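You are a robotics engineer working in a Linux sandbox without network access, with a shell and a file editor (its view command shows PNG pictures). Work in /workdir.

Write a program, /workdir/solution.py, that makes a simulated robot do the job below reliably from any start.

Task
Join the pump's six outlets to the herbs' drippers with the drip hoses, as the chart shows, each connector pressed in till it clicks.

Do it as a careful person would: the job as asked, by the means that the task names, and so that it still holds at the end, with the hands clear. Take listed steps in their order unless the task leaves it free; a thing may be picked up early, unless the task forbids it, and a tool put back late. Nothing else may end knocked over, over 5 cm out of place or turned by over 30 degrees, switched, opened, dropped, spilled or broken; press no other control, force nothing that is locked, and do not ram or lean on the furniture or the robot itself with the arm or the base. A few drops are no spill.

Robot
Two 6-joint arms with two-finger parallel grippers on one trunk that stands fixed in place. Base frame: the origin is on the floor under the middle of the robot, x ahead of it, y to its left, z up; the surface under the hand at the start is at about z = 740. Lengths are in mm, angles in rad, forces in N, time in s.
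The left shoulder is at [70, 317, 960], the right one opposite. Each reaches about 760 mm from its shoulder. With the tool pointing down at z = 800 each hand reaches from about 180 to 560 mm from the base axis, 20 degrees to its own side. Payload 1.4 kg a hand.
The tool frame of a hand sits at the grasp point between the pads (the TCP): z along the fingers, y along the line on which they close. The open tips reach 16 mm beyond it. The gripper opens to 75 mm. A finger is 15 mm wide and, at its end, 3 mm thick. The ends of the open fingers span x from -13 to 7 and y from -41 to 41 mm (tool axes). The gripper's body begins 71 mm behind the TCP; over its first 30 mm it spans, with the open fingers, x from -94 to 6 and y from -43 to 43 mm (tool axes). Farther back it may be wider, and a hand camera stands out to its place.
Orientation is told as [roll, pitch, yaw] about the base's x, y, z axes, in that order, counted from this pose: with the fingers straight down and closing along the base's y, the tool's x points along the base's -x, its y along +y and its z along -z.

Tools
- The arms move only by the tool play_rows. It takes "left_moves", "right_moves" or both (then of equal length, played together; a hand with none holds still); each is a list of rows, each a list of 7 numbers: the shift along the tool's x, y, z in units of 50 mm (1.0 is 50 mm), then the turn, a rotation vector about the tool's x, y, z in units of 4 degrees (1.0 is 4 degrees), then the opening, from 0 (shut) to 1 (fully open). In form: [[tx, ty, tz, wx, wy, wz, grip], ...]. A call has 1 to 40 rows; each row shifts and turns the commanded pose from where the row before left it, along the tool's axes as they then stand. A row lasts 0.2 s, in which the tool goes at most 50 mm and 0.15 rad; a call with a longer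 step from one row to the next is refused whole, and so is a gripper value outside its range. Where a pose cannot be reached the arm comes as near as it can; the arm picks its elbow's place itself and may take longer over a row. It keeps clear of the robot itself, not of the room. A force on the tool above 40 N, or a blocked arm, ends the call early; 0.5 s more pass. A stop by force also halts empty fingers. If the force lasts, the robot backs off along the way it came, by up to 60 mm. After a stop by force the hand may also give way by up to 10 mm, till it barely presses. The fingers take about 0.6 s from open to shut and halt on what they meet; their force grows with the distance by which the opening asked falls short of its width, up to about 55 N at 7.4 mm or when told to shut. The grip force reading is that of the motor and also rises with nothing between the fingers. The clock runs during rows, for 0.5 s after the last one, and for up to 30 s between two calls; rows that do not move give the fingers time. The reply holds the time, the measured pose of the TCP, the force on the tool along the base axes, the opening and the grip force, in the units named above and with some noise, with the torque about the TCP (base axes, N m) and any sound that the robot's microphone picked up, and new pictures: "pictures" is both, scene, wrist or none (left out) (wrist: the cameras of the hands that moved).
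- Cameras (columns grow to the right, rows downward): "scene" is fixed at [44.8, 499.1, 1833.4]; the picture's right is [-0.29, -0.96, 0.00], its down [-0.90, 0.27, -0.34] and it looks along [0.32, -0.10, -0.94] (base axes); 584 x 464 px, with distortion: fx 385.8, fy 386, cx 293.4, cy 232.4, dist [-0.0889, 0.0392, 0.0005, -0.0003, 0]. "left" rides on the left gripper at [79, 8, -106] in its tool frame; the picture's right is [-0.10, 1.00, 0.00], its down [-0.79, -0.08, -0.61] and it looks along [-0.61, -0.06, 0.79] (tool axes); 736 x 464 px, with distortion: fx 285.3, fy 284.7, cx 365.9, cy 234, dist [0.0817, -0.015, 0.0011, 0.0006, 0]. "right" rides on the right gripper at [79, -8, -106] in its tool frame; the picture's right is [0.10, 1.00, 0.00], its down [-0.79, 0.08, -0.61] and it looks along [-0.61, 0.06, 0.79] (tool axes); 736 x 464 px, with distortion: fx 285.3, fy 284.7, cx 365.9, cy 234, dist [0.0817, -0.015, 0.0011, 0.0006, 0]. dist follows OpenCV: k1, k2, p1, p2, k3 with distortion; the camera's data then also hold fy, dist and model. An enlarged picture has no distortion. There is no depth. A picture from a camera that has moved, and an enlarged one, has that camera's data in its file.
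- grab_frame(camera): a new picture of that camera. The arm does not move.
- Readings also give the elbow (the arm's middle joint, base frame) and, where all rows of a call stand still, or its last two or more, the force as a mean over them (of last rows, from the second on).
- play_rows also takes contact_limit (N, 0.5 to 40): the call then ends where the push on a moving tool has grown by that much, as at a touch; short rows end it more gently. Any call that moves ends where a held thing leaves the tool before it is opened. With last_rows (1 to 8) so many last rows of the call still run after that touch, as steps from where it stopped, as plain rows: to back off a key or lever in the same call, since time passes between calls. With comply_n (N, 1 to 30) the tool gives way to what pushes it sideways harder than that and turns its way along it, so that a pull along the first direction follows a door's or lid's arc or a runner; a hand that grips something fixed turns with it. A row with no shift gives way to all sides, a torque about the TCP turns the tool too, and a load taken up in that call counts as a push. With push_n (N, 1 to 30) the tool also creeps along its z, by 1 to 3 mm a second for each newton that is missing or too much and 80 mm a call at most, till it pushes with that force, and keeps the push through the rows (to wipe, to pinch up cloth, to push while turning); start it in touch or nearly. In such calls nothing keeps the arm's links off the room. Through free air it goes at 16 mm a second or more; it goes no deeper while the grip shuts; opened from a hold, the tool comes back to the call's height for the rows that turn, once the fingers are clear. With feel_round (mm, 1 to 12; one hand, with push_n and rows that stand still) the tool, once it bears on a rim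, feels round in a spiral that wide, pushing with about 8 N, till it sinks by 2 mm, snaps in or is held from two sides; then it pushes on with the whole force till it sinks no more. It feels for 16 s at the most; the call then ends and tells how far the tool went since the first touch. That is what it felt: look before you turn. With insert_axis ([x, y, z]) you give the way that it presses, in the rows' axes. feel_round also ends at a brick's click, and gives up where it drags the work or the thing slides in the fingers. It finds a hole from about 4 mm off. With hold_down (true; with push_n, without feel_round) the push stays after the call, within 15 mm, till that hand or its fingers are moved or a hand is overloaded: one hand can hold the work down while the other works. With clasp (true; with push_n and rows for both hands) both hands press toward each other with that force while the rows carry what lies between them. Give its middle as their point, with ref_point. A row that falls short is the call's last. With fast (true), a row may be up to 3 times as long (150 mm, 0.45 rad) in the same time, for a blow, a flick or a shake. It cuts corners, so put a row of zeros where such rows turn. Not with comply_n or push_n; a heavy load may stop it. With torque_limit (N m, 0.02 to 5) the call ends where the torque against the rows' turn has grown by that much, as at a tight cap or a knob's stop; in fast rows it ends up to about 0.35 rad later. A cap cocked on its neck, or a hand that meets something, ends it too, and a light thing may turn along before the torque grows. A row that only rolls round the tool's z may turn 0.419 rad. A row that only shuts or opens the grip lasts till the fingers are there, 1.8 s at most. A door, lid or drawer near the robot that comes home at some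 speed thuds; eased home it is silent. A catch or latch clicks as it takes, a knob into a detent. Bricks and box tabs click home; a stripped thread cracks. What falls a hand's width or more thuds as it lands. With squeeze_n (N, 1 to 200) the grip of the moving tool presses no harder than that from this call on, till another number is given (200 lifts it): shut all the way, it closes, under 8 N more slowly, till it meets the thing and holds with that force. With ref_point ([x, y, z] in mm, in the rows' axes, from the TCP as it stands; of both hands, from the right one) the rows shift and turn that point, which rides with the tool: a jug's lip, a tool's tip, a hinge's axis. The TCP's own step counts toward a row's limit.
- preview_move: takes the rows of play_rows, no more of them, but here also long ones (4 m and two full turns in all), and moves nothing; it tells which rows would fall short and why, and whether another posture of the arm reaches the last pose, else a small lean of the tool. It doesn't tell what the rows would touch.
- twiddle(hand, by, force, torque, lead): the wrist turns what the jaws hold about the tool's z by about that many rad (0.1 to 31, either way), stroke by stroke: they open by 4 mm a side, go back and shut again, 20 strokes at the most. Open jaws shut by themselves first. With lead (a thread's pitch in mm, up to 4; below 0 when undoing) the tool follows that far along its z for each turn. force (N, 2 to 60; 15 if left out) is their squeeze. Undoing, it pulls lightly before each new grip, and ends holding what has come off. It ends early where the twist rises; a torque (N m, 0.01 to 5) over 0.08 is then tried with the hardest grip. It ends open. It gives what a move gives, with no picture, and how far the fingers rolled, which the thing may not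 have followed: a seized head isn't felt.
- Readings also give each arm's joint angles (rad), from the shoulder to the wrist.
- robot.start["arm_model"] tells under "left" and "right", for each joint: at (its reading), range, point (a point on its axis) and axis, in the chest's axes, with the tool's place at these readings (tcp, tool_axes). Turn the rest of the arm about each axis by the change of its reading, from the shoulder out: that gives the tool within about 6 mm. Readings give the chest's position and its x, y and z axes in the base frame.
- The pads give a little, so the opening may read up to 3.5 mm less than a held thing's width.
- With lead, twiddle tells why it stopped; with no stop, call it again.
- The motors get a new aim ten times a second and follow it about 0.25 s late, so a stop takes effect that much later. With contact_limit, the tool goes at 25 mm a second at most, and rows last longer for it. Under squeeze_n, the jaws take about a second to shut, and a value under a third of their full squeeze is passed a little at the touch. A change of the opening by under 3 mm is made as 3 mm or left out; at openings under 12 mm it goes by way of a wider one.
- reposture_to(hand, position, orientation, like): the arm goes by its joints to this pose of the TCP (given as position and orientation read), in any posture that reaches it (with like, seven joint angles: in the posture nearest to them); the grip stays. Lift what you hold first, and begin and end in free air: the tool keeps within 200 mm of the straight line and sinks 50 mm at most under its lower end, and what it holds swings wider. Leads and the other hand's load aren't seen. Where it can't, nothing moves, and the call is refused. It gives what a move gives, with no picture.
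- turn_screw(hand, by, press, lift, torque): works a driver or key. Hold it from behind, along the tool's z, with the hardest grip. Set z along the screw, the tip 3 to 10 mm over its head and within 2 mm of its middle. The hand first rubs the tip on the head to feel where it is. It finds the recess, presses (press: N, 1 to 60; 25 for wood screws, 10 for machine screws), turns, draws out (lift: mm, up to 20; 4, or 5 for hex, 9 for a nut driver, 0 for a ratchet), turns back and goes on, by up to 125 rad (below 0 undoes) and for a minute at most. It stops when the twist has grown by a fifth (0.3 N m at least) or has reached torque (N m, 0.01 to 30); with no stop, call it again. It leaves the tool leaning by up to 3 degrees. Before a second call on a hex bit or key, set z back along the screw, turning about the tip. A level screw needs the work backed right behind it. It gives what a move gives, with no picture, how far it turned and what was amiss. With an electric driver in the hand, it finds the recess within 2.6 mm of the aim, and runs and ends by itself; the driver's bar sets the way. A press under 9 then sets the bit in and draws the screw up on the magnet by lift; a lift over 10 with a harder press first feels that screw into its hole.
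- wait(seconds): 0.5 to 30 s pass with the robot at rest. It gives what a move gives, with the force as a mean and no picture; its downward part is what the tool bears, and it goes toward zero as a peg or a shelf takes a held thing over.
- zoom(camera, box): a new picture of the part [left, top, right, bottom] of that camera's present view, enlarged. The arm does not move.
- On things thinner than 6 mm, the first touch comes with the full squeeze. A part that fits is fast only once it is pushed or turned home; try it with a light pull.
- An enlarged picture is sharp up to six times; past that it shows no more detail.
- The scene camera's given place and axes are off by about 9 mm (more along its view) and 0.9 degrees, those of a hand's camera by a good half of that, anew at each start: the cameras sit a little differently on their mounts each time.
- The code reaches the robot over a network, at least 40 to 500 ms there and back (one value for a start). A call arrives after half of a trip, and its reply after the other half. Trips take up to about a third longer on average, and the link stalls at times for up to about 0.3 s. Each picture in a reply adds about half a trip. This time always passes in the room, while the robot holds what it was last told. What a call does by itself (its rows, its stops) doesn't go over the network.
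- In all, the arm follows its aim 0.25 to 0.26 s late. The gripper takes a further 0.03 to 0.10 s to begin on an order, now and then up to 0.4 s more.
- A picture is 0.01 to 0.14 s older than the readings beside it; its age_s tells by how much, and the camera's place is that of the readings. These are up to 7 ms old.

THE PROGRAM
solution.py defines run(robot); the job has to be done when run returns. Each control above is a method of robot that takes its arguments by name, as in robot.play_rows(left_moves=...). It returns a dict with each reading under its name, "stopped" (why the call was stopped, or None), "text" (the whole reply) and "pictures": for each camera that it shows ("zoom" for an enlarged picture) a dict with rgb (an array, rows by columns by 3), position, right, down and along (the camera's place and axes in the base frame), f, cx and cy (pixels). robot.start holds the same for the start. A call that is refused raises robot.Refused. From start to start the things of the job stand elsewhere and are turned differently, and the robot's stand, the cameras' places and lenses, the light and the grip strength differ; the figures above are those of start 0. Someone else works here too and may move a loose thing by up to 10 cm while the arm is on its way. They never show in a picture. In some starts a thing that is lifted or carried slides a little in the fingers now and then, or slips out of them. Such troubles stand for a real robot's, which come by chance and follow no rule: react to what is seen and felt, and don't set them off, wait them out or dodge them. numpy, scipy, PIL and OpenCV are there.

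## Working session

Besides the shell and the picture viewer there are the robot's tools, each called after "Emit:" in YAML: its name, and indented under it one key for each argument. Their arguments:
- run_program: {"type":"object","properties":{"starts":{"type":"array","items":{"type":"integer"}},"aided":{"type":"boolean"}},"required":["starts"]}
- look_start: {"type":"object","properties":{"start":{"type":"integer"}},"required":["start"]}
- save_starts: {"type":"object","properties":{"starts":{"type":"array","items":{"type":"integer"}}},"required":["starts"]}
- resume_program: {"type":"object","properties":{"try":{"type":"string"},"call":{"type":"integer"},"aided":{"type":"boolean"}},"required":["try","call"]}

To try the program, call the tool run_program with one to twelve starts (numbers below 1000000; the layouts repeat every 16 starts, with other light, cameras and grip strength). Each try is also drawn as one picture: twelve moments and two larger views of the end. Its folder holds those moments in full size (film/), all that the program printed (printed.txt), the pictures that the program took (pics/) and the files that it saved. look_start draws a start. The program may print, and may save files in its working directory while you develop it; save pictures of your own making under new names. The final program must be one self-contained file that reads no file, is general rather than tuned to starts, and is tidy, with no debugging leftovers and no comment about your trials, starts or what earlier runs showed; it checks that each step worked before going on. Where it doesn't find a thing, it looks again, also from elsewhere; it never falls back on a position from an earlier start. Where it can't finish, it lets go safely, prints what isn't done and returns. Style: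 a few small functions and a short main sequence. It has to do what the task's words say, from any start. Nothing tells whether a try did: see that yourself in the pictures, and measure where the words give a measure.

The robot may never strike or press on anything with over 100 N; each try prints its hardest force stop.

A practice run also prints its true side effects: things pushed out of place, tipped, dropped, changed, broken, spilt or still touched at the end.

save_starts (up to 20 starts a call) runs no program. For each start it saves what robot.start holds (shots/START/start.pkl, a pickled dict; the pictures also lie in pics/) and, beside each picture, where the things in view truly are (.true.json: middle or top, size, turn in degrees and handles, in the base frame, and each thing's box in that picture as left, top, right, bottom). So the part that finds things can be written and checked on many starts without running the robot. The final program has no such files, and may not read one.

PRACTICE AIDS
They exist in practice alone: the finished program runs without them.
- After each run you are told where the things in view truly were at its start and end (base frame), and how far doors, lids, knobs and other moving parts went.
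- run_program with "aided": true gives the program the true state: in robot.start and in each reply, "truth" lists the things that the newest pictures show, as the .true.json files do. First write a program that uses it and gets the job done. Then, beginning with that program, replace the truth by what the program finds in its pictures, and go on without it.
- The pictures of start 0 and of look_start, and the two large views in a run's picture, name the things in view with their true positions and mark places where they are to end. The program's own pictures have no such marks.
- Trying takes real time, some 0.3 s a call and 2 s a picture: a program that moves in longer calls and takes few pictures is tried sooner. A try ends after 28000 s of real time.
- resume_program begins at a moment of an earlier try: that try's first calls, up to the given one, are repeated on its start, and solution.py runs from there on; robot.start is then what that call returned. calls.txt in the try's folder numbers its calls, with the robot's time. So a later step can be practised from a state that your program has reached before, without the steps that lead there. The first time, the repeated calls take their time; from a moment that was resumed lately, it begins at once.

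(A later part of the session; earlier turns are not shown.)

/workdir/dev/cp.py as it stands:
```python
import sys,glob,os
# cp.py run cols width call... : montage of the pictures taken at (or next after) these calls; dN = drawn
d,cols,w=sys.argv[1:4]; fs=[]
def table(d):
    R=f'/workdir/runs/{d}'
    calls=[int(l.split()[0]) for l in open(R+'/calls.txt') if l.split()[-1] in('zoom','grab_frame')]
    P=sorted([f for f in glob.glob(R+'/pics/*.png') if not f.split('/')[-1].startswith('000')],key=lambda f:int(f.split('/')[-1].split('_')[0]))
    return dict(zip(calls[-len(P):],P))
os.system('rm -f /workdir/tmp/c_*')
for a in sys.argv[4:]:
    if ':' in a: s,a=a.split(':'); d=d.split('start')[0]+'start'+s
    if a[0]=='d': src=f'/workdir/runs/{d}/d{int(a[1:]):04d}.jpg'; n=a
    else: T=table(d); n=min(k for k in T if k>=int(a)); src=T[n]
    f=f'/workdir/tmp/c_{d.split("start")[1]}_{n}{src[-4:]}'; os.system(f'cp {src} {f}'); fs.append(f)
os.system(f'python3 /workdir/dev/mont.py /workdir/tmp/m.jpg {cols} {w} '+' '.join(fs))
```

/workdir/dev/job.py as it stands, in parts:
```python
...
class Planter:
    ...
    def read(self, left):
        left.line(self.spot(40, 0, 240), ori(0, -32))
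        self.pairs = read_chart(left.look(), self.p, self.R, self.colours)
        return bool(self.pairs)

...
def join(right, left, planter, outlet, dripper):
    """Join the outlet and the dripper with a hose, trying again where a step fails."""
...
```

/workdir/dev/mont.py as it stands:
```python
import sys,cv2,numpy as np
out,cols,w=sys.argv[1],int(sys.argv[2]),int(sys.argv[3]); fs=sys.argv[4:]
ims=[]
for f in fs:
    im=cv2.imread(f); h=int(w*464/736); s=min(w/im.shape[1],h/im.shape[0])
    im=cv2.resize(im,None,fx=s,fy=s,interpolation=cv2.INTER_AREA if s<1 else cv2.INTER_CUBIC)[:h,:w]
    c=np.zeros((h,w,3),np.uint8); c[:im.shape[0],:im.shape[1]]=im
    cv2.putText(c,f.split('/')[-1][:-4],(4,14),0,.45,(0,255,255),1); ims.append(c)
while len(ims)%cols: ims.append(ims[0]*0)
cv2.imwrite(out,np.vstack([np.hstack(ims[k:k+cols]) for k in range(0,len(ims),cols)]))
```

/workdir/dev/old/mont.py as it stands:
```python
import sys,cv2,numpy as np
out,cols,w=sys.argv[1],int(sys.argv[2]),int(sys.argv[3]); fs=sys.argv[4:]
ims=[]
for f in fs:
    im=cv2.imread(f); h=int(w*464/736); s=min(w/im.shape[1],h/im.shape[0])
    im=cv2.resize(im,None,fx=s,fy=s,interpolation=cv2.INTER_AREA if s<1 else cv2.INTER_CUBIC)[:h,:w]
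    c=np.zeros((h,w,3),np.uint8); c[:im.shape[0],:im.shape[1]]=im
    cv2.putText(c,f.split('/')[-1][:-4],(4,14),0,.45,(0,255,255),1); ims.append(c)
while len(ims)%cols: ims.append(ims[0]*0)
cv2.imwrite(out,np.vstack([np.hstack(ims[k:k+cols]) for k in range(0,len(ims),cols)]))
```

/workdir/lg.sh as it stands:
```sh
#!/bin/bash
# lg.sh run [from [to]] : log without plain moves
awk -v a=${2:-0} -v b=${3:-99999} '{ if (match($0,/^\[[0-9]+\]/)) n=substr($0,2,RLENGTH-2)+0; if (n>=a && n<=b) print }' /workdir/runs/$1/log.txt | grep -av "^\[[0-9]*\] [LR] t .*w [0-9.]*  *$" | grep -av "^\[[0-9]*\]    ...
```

View /workdir/tmp/m.jpg

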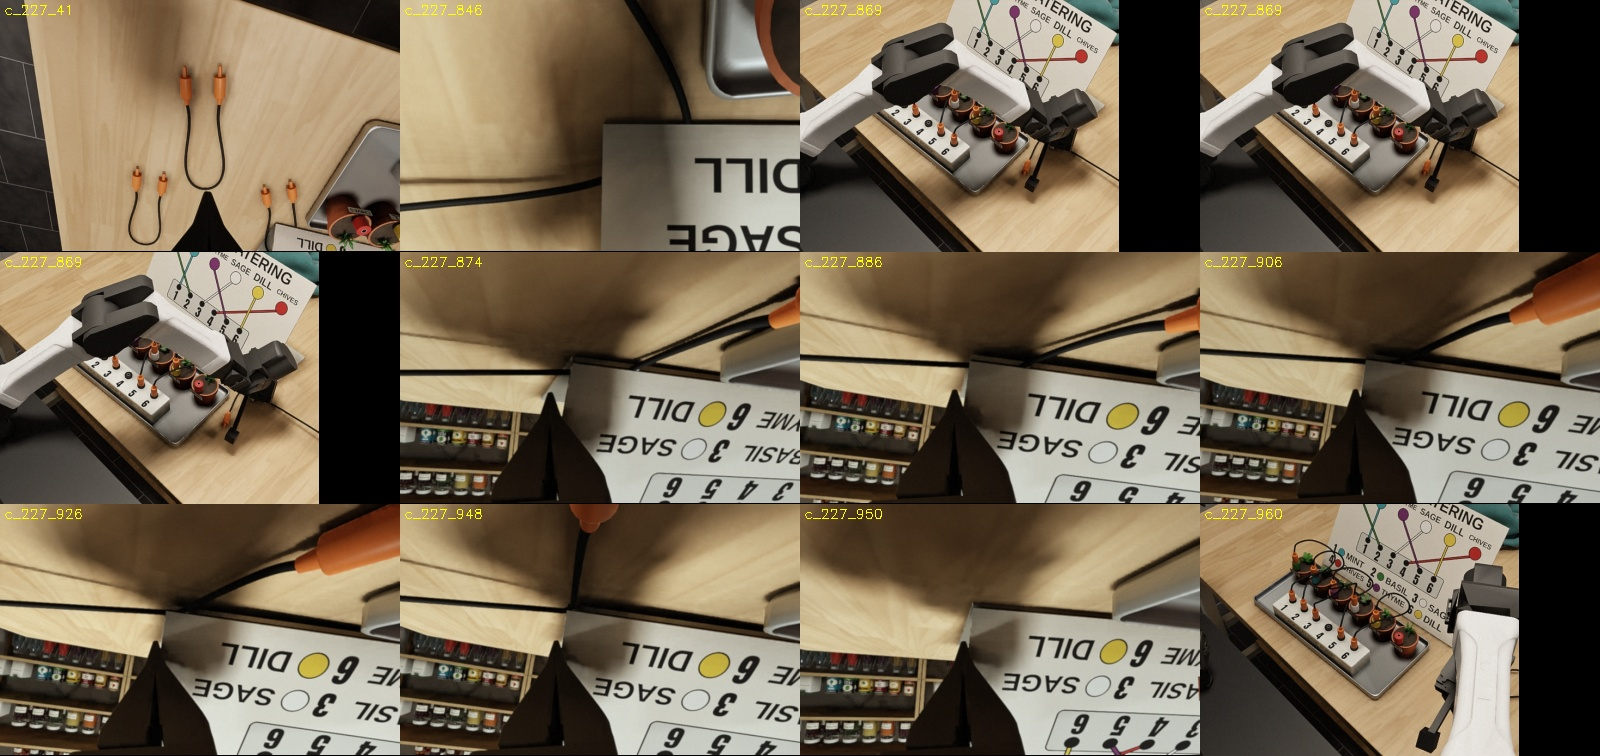

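```bash
cd /workdir; W=170 ./lg.sh 051_start258 720 1260 | grep -av "poke\|held\|socket\|clasp\| fit \|corner\|loose\|leant" | head -70;  python3 dev/cp.py 051_start258 4 400 740 770 780 797 830 843 950 958 1113 1150 1170 1215
```

```text
[734] lying (([ 355.11, -133.94, 755.23]), ([-0.92, -0.4 , -0.08])) 0.0
[734] lying (([483.29, 110.58, 748. ]), ([-0.97, -0.24, -0.02])) 0.0
[734] lying (([421.48, -20.42, 755.59]), ([-0.98, -0.21, -0.01])) 0.0
[734] lying (([471.64, 54.97, 756.12]), ([-0.96, -0.27, -0.01])) 0.0
[734] option (([ 355.11, -133.94, 755.23]), ([-0.92, -0.4 , -0.08]), -32) 0.24992417433198938
[768] landing (([ 330. , -160.79, 740. ]), 55) True
[772] seen (([350.65, -87.84, 737.54]), ([-0.88, 0.47, -0.03])) 0.0 []
[774] seen (([364.54, -64.11, 737.14]), ([-0.93, 0.37, 0.01])) 0.0 []
[776] seen (([383.97, -31.27, 731.22]), ([-0.95, 0.31, -0.04])) 0.0 []
[796] L t 1156.5 40 cmd [389.9 42.2 947.1] err [ 38.7 -63.7 -80.1] [ 3.1 46.4 71.1] F [ 2.3 0.2 -2.1] w 12.7 ['left hand: row 5 (row 5: the arm would meet the other arm; 
[796] TROUBLE the left hand fell short advance>take_second_end>line>route>play
[798] L t 1157.5 13 cmd [372.5 222.7 960. ] err [ 57.8 -244.3 -93.1] [-19. 50.4 63.7] F [-2.3 1.9 0.9] w 12.7 stopped in row 1 (left hand): the arm was blocked (hand on t
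[798] R t 1157.5 13 cmd [345. 42.3 985.8] err [ 30.3 -64.8 -190. ] [-43.4 42.6 -63.3] F [-0.8 -1.1 -0.6] w 3.6 stopped in row 1 (left hand): the arm was blocked (hand on 
[798] TROUBLE stopped in row 1 (left hand): the arm was blocked (hand on the other arm); the commanded pose is now the measured one advance>plug_first_end>together>play
[800] L t 1158.8 13 cmd [372.5 222.7 960. ] err [ 55.6 -240.5 -92.4] [-18.3 50. 63. ] F [ 3.1 -2. -0.8] w 12.7 ['left hand: row 1 (row 1: the arm would meet the other arm
[800] R t 1158.8 13 cmd [315. 67.3 925.8] err [ 56.2 -84.7 -119.6] [-40. 39.6 -58.8] F [ 2.3 3.1 -1.9] w 3.6 ['left hand: row 1 (row 1: the arm would meet the other arm; 
[800] TROUBLE the left hand fell short advance>plug_first_end>together>play
[810] landing (([ 345. , -160.79, 740. ]), 65) False
[814] seen (([377.69, -94.45, 737.12]), ([-0.99, -0.12, 0.04])) 0.012967495 []
[816] seen (([381.45, -79.06, 738.29]), ([-0.93, -0.32, 0.18])) 0.01782599 []
[818] seen (([387.04, -48.57, 734.43]), ([-0.92, -0.35, 0.18])) 0.012812186 []
[842] R t 1219.5 3 cmd [382.9 -21.2 798. ] err [ -5.3 -5.3 -38.9] [-1.4 0.8 0.1] F [-8. -4.3 11. ] w 3.8 ['right hand: row 1 (row 1: the arm would meet the other arm; sho
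[842] TROUBLE the right hand fell short advance>take_second_end>pick_pin>line>route>play
[865] L t 1244.9 21 cmd [355.4 228.1 838.9] err [11.1 -3.7 6.4] [-0.9 -2.7 -0.9] F [-1.1 -1. 19. ] w 12.7 ['heard: snap']
[865] wiggled [-1.1 -1. 19. ] snap
[904] L t 1296.0 1 cmd [286.6 226. 813.6] err [ 8.7 -4. 5.3] [-0.8 -2.1 -0. ] F [-3.7 0.8 22.8] w 12.7 ['heard: snap']
[910] JOINED 5 10
[913] lying (([480.78, 109. , 750.64]), ([-0.97, -0.24, -0.02])) 0.0
[913] lying (([469.9 , 54.27, 758.15]), ([-0.96, -0.27, -0.01])) 0.0
[913] option (([469.9 , 54.27, 758.15]), ([-0.96, -0.27, -0.01]), -32) 0.3
[931] option (([480.78, 109. , 750.64]), ([-0.97, -0.24, -0.02]), -32) -0.17887472834105322
[952] landing (([ 345. , -160.79, 740. ]), 55) True
[956] seen (([367.96, -91.78, 736.41]), ([-0.96, 0.28, 0.03])) 0.00016942772 []
[958] seen (([380.83, -89.61, 736.84]), ([-0.93, 0.36, 0.04])) 0.0 [(111, 1)]
[960] seen (([386.93, -90.25, 735.75]), ([-0.96, 0.26, 0.06])) 0.0 [(117, 1)]
[979] L t 1399.5 40 cmd [395.7 -0.3 945.9] err [ 34.5 -21.7 -68.2] [ 2.2 41.5 63.8] F [ 2.9 -1.7 0. ] w 12.7 ['left hand: row 11 (row 11: the arm would meet the other arm
[979] TROUBLE the left hand fell short advance>take_second_end>line>route>play
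[998] L t 1421.3 21 cmd [353.6 294.9 837.3] err [13.3 -1.2 7.1] [-0.5 -3.1 -1.1] F [ 0.1 -1.3 15.5] w 12.7 ['heard: snap']
[998] wiggled [ 0.1 -1.3 15.5] snap
[1106] wiggled [-2.6 0.1 22.9] 
[1108] regrip above mouth 13.469085242599848
[1112] NOCLICK 2
[1114] TROUBLE a connector is not where it was advance>plug_second_end>plug_in>track
[1136] pull 4 [ 1.2 -0.4 -8.6] [369.1 292.1 848.1] 
[1137] pull 8 [ 1.3 0.3 -15.7] [369.7 291.9 849.2] 
[1138] pull 12 [ 1.3 0. -13.9] [369.9 291.5 853. ] 
[1139] L t 1567.2 2 cmd [376.9 290.6 864.5] err [-2.3 0.1 -1.2] [ 0.5 0.6 -0.1] F [-4.3 0.8 -0.4] w 12.7 ['heard: pop']
[1139] pull 16 [-4.3 0.8 -0.4] [374.6 290.7 863.3] pop
[1140] pull 20 [-1.1 0.6 -1.1] [367. 290.7 866.2] pop
[1141] pull 24 [-1.3 0.4 0. ] [366.4 290.1 870.4] pop
[1146] landing (([ 345. , -160.79, 740. ]), 55) False
[1150] seen (([ 384.52, -118.64, 758.43]), ([-0.24, -0.97, -0.04])) 0.0 []
[1152] seen (([397.82, -99.19, 768.87]), ([-0.25, -0.96, -0.09])) 0.0 []
[1156] TROUBLE the second end does not lie free advance>take_second_end
[1164] landing (([ 330. , -160.79, 740. ]), 65) True
[1168] seen (([ 360.88, -110.72, 757.29]), ([-0.16, -0.99, 0.01])) 0.0 []
[1170] seen (([369.87, -89.01, 762. ]), ([-0.17, -0.98, -0.04])) 0.0 []
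[1174] TROUBLE the second end does not lie free advance>take_second_end
[1182] landing (([ 330. , -160.79, 740. ]), 55) False
[1186] seen (([ 372.32, -116.14, 756.92]), ([-0.15, -0.99, -0.01])) 0.0 []
[1188] seen (([385.2 , -97.51, 766.65]), ([-0.16, -0.98, -0.08])) 0.0 []
[1192] TROUBLE the second end does not lie free advance>take_second_end
[1214] lying (([ 352.05, -190.96, 759.26]), ([-0.92, -0.38, -0.07])) 0.0
[1214] lying (([ 390.39, -138.5 , 745.13]), ([-0.98, -0.2 , -0.01])) 0.3870631
[1243] lying (([391.52, -75.67, 769.08]), ([-0.83, -0.55, -0.08])) 0.0
[1243] lying (([441.37, -16.83, 756.32]), ([ 0.97, 0.24, -0.01])) 0.111891314
[1243] option (([391.52, -75.67, 769.08]), ([-0.83, -0.55, -0.08]), -32) 0.3
```

View /workdir/tmp/m.jpg

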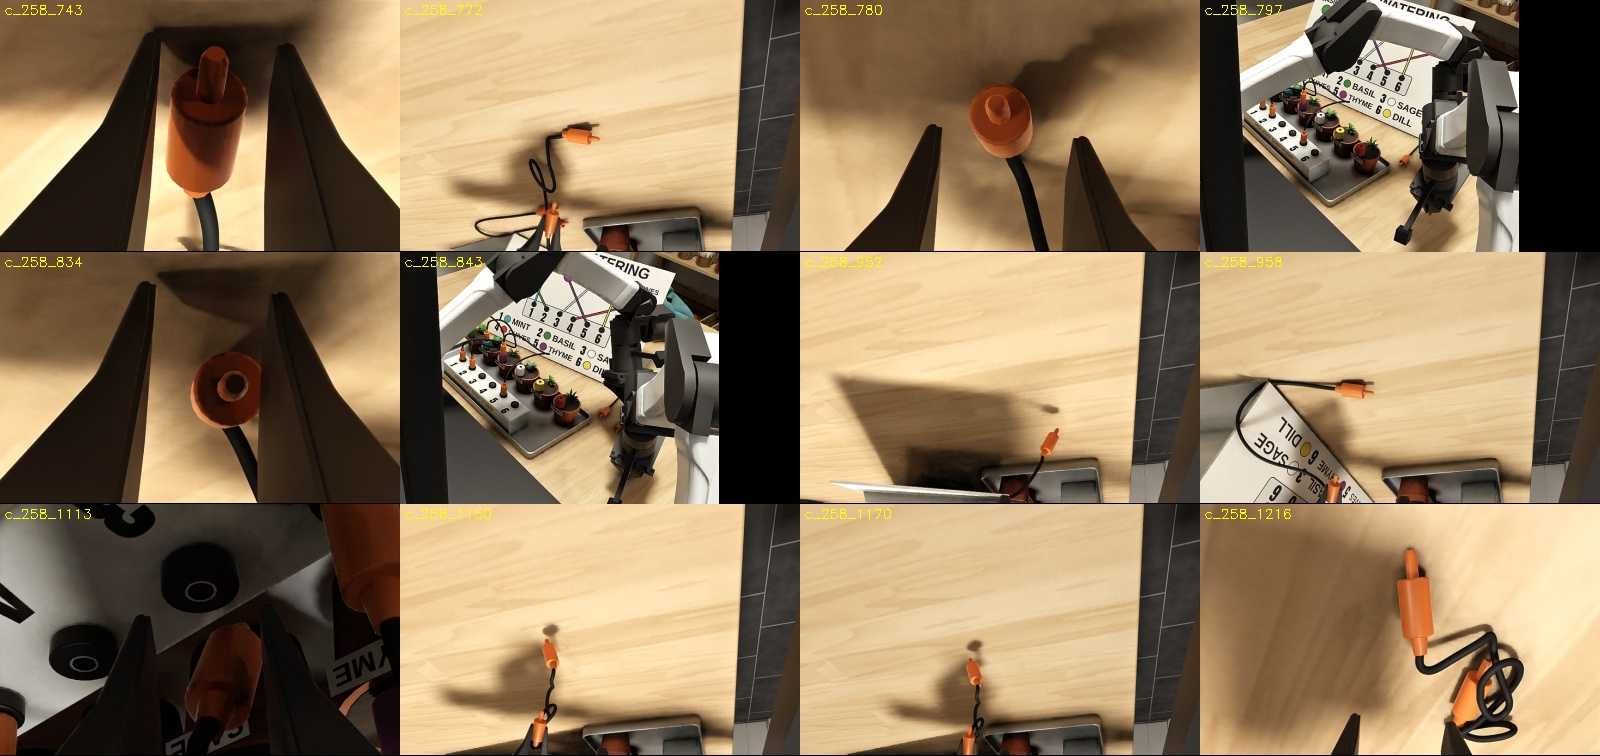

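```bash
cd /workdir; W=170 ./lg.sh 051_start258 40 735 | grep -av "poke\|held\|socket\|clasp\| fit \|corner\|loose\|wiggled\|snap\|option" | head -70; grep -a "leant" runs/051_start*/log.txt runs/049_start*/log.txt runs/045_start*/log.txt | grep -av "start258\|start274\|start226" | sed 's/err.*w [0-9.]* //' | cut -c6-150 | head -40
```

```text
[41] CAUGHT [(([375.11, 76.45, 749.23]), ([-1. , -0.04, -0.01])), (([374.89, 36.32, 752.05]), ([-1. , -0.02, -0.01]))]
[44] lying (([282.78, -84.12, 747.81]), ([-1. , 0.08, -0.02])) 0.0
[44] lying (([ 360.69, -151.63, 752.59]), ([-0.93, 0.37, -0.04])) 0.0
[44] lying (([285.1 , -44.45, 748.62]), ([-1. , 0.07, -0.01])) 0.0
[44] lying (([ 373.85, -114.29, 753.99]), ([-0.93, 0.36, -0.02])) 0.0
[72] lying (([284.24, -84.22, 745.87]), ([-1. , 0.08, -0.02])) 0.0
[72] lying (([285.77, -44.9 , 748.73]), ([-1. , 0.07, -0. ])) 0.0
[72] lying (([ 518.17, -104.57, 761.42]), ([-0.99, -0.12, -0.05])) 0.0
[72] lying (([532.25, -25.73, 743.97]), ([-1. , 0.06, -0.01])) 0.33485895
[100] lying (([ 515.63, -103.99, 761.87]), ([-0.99, -0.14, -0.08])) 0.0
[100] lying (([409.06, -90.03, 760.67]), ([-0.99, -0.16, -0.03])) 0.0
[100] lying (([ 422.58, -134.95, 761.88]), ([-0.98, -0.16, -0.1 ])) 0.0
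[142] landing (([ 345. , -160.79, 740. ]), 55) False
[147] seen (([ 330.05, -180.05, 742.97]), ([-0.9 , -0.43, -0.1 ])) 0.00148563 []
[149] seen (([ 334.27, -177.93, 738.28]), ([-0.93, -0.36, 0.01])) 0.0037289783 []
[151] seen (([ 407.65, -127.89, 734.45]), ([-0.72, -0.69, 0.02])) 0.0 [(99, 0)]
[235] JOINED 1 6
[238] lying (([ 519.79, -104.33, 758.82]), ([-0.99, -0.12, -0.05])) 0.0
[275] landing (([ 345. , -160.79, 740. ]), 55) False
[283] seen (([330.05, 23.52, 733.67]), ([-0.97, 0.23, 0.01])) 0.0 []
[283] seen (([323.38, -6.23, 752.32]), ([-1. , 0.09, 0.01])) 0.0006110379 []
[285] seen (([329.72, 22.57, 734.84]), ([-0.98, 0.22, 0. ])) 0.0003529744 [(38, 0)]
[285] seen (([323.88, -4.97, 751.78]), ([-1. , 0.03, 0.02])) 0.0058680032 [(62, 0)]
[285] TROUBLE the second end does not lie free advance>take_second_end
[293] landing (([ 360. , -160.79, 740. ]), 65) True
[297] seen (([ 330.79, -157.68, 743.33]), ([-0.44, -0.9 , -0.05])) 0.0 []
[381] JOINED 4 8
[391] lying (([406.41, 789.31, 758.07]), ([0.02, 1. , 0.03])) 0.0
[391] lying (([446.71, 788.96, 757.58]), ([0.03, 1. , 0.03])) 0.0012965926
[391] lying (([477.82, 807.69, 759.82]), ([0. , 1. , 0.02])) 0.0
[391] lying (([518.03, 808.79, 759.31]), ([0. , 1. , 0.03])) 0.0
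[419] lying (([ 387.21, -128.28, 753.29]), ([ 0.24, -0.97, -0. ])) 0.009954662
[419] lying (([ 367.79, -132.54, 751.57]), ([ 0.49, -0.87, 0.02])) 0.00485379
[454] landing (([ 345. , -160.79, 740. ]), 55) True
[458] seen (([ 364.04, -132.84, 736.91]), ([-0.31, -0.95, 0.03])) 0.0 []
[538] JOINED 0 7
[548] lying (([478.21, 807.77, 760.91]), ([0. , 1. , 0.03])) 0.0
[548] lying (([517.39, 807.9 , 761.62]), ([0.01, 1. , 0.02])) 0.0
[575] lying (([ 388.13, -120. , 752.01]), ([ 0.2 , -0.98, -0. ])) 0.0374749
[575] lying (([ 373.19, -122.72, 751.84]), ([ 0.48, -0.88, 0.01])) 0.042891096
[603] lying (([413.24, -79.96, 753.46]), ([-0.61, -0.79, -0.04])) 0.0
[603] lying (([394.57, -53.33, 753.45]), ([-0.99, -0.16, -0.02])) 0.0
[639] landing (([ 345. , -160.79, 740. ]), 55) False
[643] seen (([ 409.05, -130.72, 751.53]), ([-0.54, -0.83, -0.16])) 0.02358575 []
[645] seen (([448.66, -81.52, 752.92]), ([0.49, 0.87, 0.11])) 0.048187282 []
[647] seen (([461.23, -60.01, 756.46]), ([0.52, 0.85, 0.11])) 0.067123964 []
[649] seen (([468.87, 107.12, 727.62]), ([-0.97, -0.24, 0.02])) 0.0 [(104, 1), (126, 1)]
[649] seen (([459.88, 49.24, 732.83]), ([-0.96, -0.28, 0.03])) 0.0 [(93, 1), (95, 1)]
[649] TROUBLE the second end does not lie free advance>take_second_end
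[657] landing (([ 360. , -160.79, 740. ]), 65) True
[661] seen (([ 407.28, -135.44, 749.25]), ([-0.39, -0.91, -0.17])) 0.00040709713 []
[666] TROUBLE the second end does not lie free advance>take_second_end
[674] landing (([ 345. , -160.79, 740. ]), 55) False
[678] seen (([ 384.08, -156.38, 747.64]), ([-0.55, -0.83, -0.13])) 0.0 []
[683] TROUBLE the second end does not lie free advance>take_second_end
[705] lying (([ 343.78, -132.21, 750.24]), ([ 0.14, -0.99, -0. ])) 0.0
[705] lying (([481.71, 109.46, 749.05]), ([-0.97, -0.24, -0.02])) 0.0
[705] lying (([ 400.49, -225.79, 754.68]), ([-0.09, -0.99, -0.05])) 0.0020982367
[705] lying (([472.06, 54.62, 755.37]), ([-0.96, -0.28, -0.02])) 0.0
[734] lying (([ 355.11, -133.94, 755.23]), ([-0.92, -0.4 , -0.08])) 0.0
[734] lying (([483.29, 110.58, 748. ]), ([-0.97, -0.24, -0.02])) 0.0
[734] lying (([421.48, -20.42, 755.59]), ([-0.98, -0.21, -0.01])) 0.0
[734] lying (([471.64, 54.97, 756.12]), ([-0.96, -0.27, -0.01])) 0.0
051_start227/log.txt:[1069] L t 1653.8 20 cmd [374.8  11.4 980. ] (row 19: the arm would meet the other arm; short by 8.0 mm and 0.122 rad)', 'th
051_start227/log.txt:[1074] R t 1658.7 5 cmd [319.8  -9.4 890.3]  ['the right forearm leant on something, up to 10 N']
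051_start227/log.txt:[1079] R t 1663.6 5 cmd [ 274.4  -24.6 1034.2]  ['the right forearm leant on something, up to 11 N']
051_start227/log.txt:[1080] R t 1666.4 11 cmd [ 325.9 -346.9 1060. ]  ['the right forearm leant on something, up to 4 N']
049_start243/log.txt:[955] R t 1526.7 3 cmd [ 334.8 -109.9  839.9]  ['the right forearm leant on something, up to 6 N']
045_start203/log.txt:[244] L t 365.3 7 cmd [463.2  78.  865. ]  ['the left forearm leant on something, up to 4 N']
045_start207/log.txt:[262] L t 381.8 2 cmd [442.5  -7.3 865. ]  ['the left forearm leant on something, up to 4 N']
```

```bash
cd /workdir; W=170 ./lg.sh 051_start256 340 700 | grep -av "poke\|held\|socket\|clasp\| fit \|corner\|loose\|wiggled\|snap\|option" | head -70; W=220 ./lg.sh 051_start264 245 282 | grep -av "fit"| head -20
```

```text
[349] JOINED 4 8
[352] lying (([ 506.21, -147.73, 739.22]), ([ 0.77, -0.64, 0.01])) 0.0
[352] lying (([ 481.71, -162.67, 732.71]), ([-0.04, -1. , -0. ])) 0.006109595
[387] landing (([ 330. , -156.74, 740. ]), 65) False
[397] TROUBLE the second end does not lie free advance>take_second_end
[405] landing (([ 330. , -156.74, 740. ]), 65) True
[411] seen (([252. , 2.23, 744.99]), ([-0.68, 0.73, -0.09])) 0.013884444 []
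[413] seen (([249.14, -2.66, 747.73]), ([-0.98, 0.21, 0.01])) 0.028823106 []
[415] seen (([284.29, 35.17, 743.48]), ([-1. , 0.04, 0.04])) 0.0043062875 []
[415] TROUBLE the second end does not lie free advance>take_second_end
[423] landing (([ 315. , -156.74, 740. ]), 55) False
[433] TROUBLE the second end does not lie free advance>take_second_end
[455] lying (([ 344.93, -175.33, 741.81]), ([ 0.59, -0.81, -0.01])) 0.0025108245
[455] lying (([ 263.73, -127.38, 737.25]), ([-1. , 0.01, 0.03])) 0.91111475
[482] lying (([ 401.85, -168.23, 737.13]), ([-0.65, 0.76, 0. ])) 0.010491183
[482] lying (([ 418.11, -159.94, 727.43]), ([-0.87, -0.49, 0.06])) 0.3351194
[515] landing (([ 315. , -156.74, 740. ]), 55) True
[525] TROUBLE the second end does not lie free advance>take_second_end
[533] landing (([ 330. , -156.74, 740. ]), 65) False
[537] seen (([ 432.17, -107.86, 727.95]), ([-0.06, -1. , -0.01])) 0.001841742 []
[539] seen (([432.04, -95.85, 724.8 ]), ([-0.33, -0.94, 0. ])) 0.0 []
[541] seen (([436.66, -69.17, 724.03]), ([-0.51, -0.86, 0.02])) 0.0 []
[564] landing (([ 315. , -156.74, 740. ]), 65) True
[573] TROUBLE the second end does not lie free advance>take_second_end
[595] lying (([ 317.51, -157.49, 736.1 ]), ([-0.41, -0.91, 0.03])) 0.08204694
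[595] lying (([ 317.91, -102.9 , 734.47]), ([ 0.4 , 0.92, -0.03])) 0.0
[623] lying (([437.79, -65.72, 736.3 ]), ([ 0.79, 0.61, -0.01])) 0.046038058
[623] lying (([396.43, -69.91, 738.25]), ([-0.96, -0.28, -0.06])) 0.0
[659] landing (([ 315. , -156.74, 740. ]), 65) False
[663] seen (([ 331.74, -136.15, 735.77]), ([ 0.23, -0.97, 0.02])) 0.010153897 []
[668] TROUBLE a connector is not where it was advance>take_second_end>pick_pin>reach_down>track
[677] landing (([ 330. , -156.74, 740. ]), 65) True
[681] seen (([ 342.43, -160.88, 735.35]), ([ 0.81, -0.58, -0.02])) 0.019841867 []
[683] seen (([ 344.09, -158.21, 734.28]), ([ 0.82, -0.58, -0.02])) 0.013357336 []
[685] seen (([ 343.63, -156.88, 736.02]), ([ 0.69, -0.72, -0.03])) 0.014142508 []
[687] seen (([ 353.55, -121.7 , 737.01]), ([ 0.52, -0.85, -0.04])) 0.010586094 []
[248] clasp rear (([ 3.92, -0.99, 23.65]), ([0.32, 0. , 0.95]))
[251] R t 365.0 5 cmd [ 285.2 -143.6 918.6] err [11.9 13.8 2.8] [ 0.2 -0.9 0.1] F [5.9 0.8 3.1] w 21.6 ['right hand: row 5 (row 5: joint 3 at its end (1 is at the shoulder); short by 15.0 mm and 0.0 rad)']
[251] TROUBLE the right hand fell short advance>pass_first_end>hand_over>route>play
[260] landing (([ 330. , -139.44, 740. ]), 65) False
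[264] seen (([ 315.18, -169.91, 735.17]), ([-0.73, -0.67, -0.1 ])) 0.0 [(217, 0), (194, 0)]
[280] R t 419.2 7 cmd [ 329.9 -176.7 745.6] err [-5.3 -3.1 1.2] [-0.5 0.8 -0. ] F [-4.9 -2.1 13.1] w 8.0 stopped in row 7 (right hand): the force on the tool passed its limit at 43 N (the readings are from after the stop
[280] TROUBLE stopped in row 7 (right hand): the force on the tool passed its limit at 43 N (the readings are from after the stop); the commanded pose is now the measured one advance>take_second_end>pick_pin>route>play
```

```bash
cd /workdir; python3 dev/cp.py 051_start256 4 400 352 387 391 393 395 397 409 427 433 519 525 568
```

```text
(no output)
```

View /workdir/tmp/m.jpg

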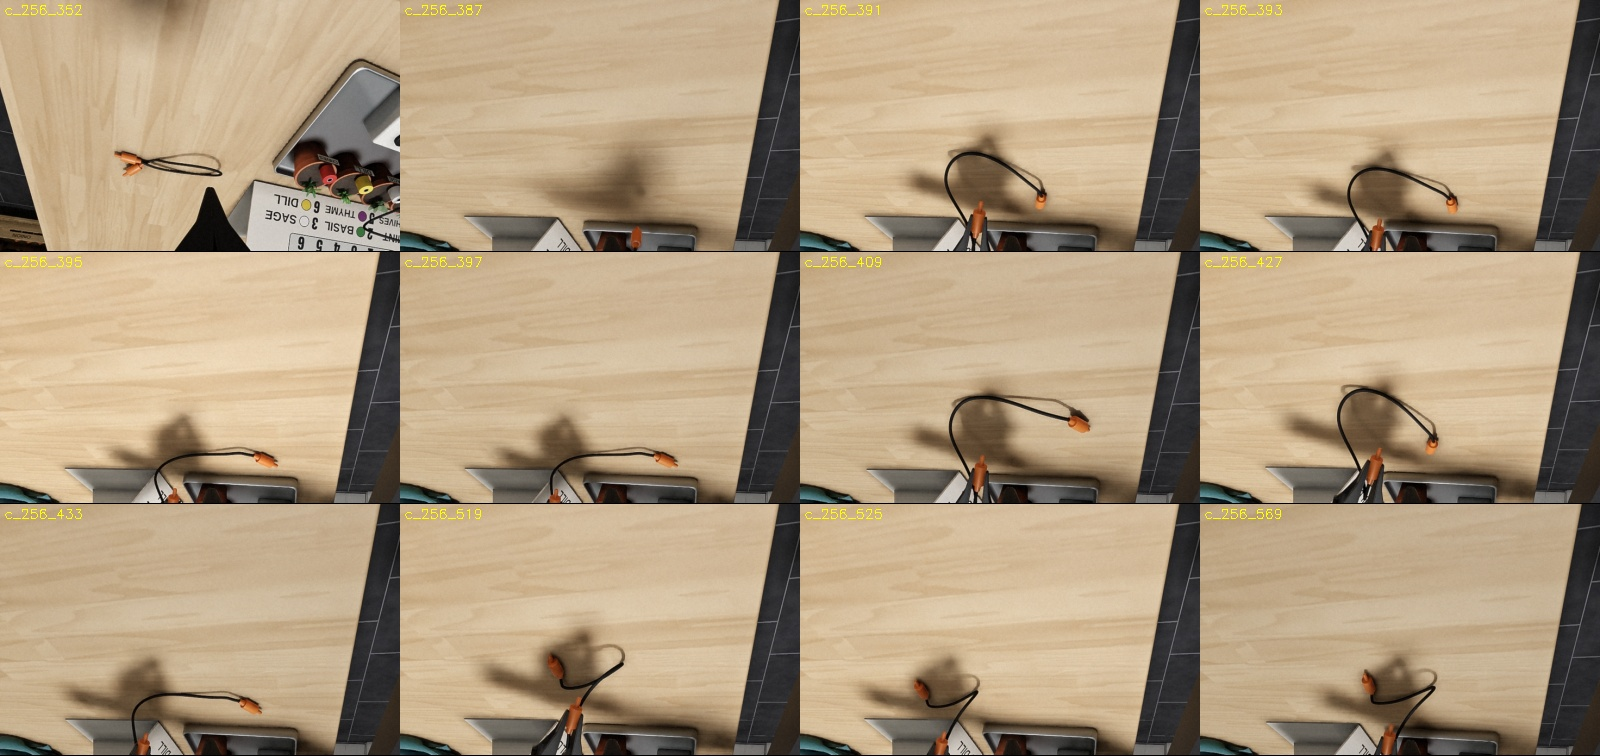

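```bash
cd /workdir; cat > dev/t51.py <<'E'
import re,glob,sys,collections
import numpy as np
C=collections.Counter(); D=[]
for f in sorted(sum((glob.glob(f'runs/{r}_start*/log.txt') for r in sys.argv[1:]),[])):
    L=open(f,errors='ignore').read().split('\n'); s=f.split('/')[1]
    for i,l in enumerate(L):
        if '] landing' not in l: continue
        looks=[]; res='?'; lp=None; n0=None; picked=None
        for m in L[i+1:i+200]:
            mm=re.match(r'\[(\d+)\] ([LR]) t \S+ (\d+) cmd \[([^\]]*)\]',m)
            if mm:
                p=np.array(mm[4].split(),float)
                if mm[2]=='L' and picked is None:
                    lp=p
                    if p[2]<870 and int(mm[3])<12 and looks or (abs(p[2]-845)<1 and not looks): looks.append('-')
                if mm[2]=='R' and picked is None and looks and 'recover' not in m: picked=lp
                if mm[2]=='L' and picked is not None and res=='got': res='lifted' if 'short' not in m else 'blocked'; break
                rp=p
            if '] seen' in m and looks: looks[-1]='s'
            if 'clasp pin' in m: res='got'; gap=np.linalg.norm((rp-lp)[:2])
            if 'TROUBLE' in m: res=m.split('TROUBLE')[1][:22]; break
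            if '] landing' in m: res='empty'; break
        C[''.join(looks),res]+=1
        if res in('lifted','blocked'): D.append((round(gap),res,s))
for k,v in sorted(C.items(),key=lambda kv:-kv[1]): print(v,k)
print(sorted(D)[:30]); print(np.percentile([d[0] for d in D],[10,50,90]))
E
python3 dev/t51.py 045 049 051
```

```text
126 ('s', 'lifted')
45 ('sss', 'lifted')
30 ('ss', 'lifted')
22 ('----', ' the second end does n')
7 ('ssss', ' the second end does n')
4 ('ssss', 'lifted')
4 ('s', ' the second end does n')
4 ('sss', 'blocked')
3 ('-sss', ' the second end does n')
3 ('-ss', ' the second end does n')
3 ('sss', ' the right hand fell s')
3 ('sss', ' the right hand missed')
3 ('ss', ' the second end does n')
3 ('ss--', ' the second end does n')
2 ('--ss', ' the second end does n')
2 ('s', ' the right hand fell s')
2 ('s', ' a connector is not wh')
2 ('s', ' the right hand missed')
2 ('sss', ' the second end does n')
2 ('-', ' stopped in row 6 (lef')
1 ('-ss', 'lifted')
1 ('--ss', 'lifted')
1 ('', ' the left hand fell sh')
1 ('ssss', ' the right hand fell s')
1 ('ssss', 'blocked')
1 ('ssss', ' the right hand missed')
1 ('-sss', 'lifted')
1 ('ss-s', ' the second end does n')
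1 ('ss', ' a connector is not wh')
1 ('s', ' stopped in row 7 (rig')
[(49, 'blocked', '051_start258'), (59, 'lifted', '049_start226'), (60, 'lifted', '051_start274'), (64, 'lifted', '051_start275'), (66, 'lifted', '051_start275'), (67, 'lifted', '051_start227'), (68, 'lifted', '049_start243'), (69, 'lifted', '049_start243'), (70, 'lifted', '051_start259'), (71, 'lifted', '049_start243'), (71, 'lifted', '051_start227'), (71, 'lifted', '051_start275'), (72, 'lifted', '051_start227'), (72, 'lifted', '051_start259'), (73, 'lifted', '051_start274'), (74, 'lifted', '045_start203'), (74, 'lifted', '049_start243'), (75, 'lifted', '045_start202'), (75, 'lifted', '049_start226'), (75, 'lifted', '051_start275'), (76, 'lifted', '049_start229'), (77, 'lifted', '051_start227'), (78, 'lifted', '049_start243'), (78, 'lifted', '051_start275'), (80, 'blocked', '051_start242'), (80, 'lifted', '049_start226'), (82, 'lifted', '049_start229'), (82, 'lifted', '049_start242'), (83, 'lifted', '045_start202'), (84, 'blocked', '051_start275')]
[ 77.2 126.  166.8]
```

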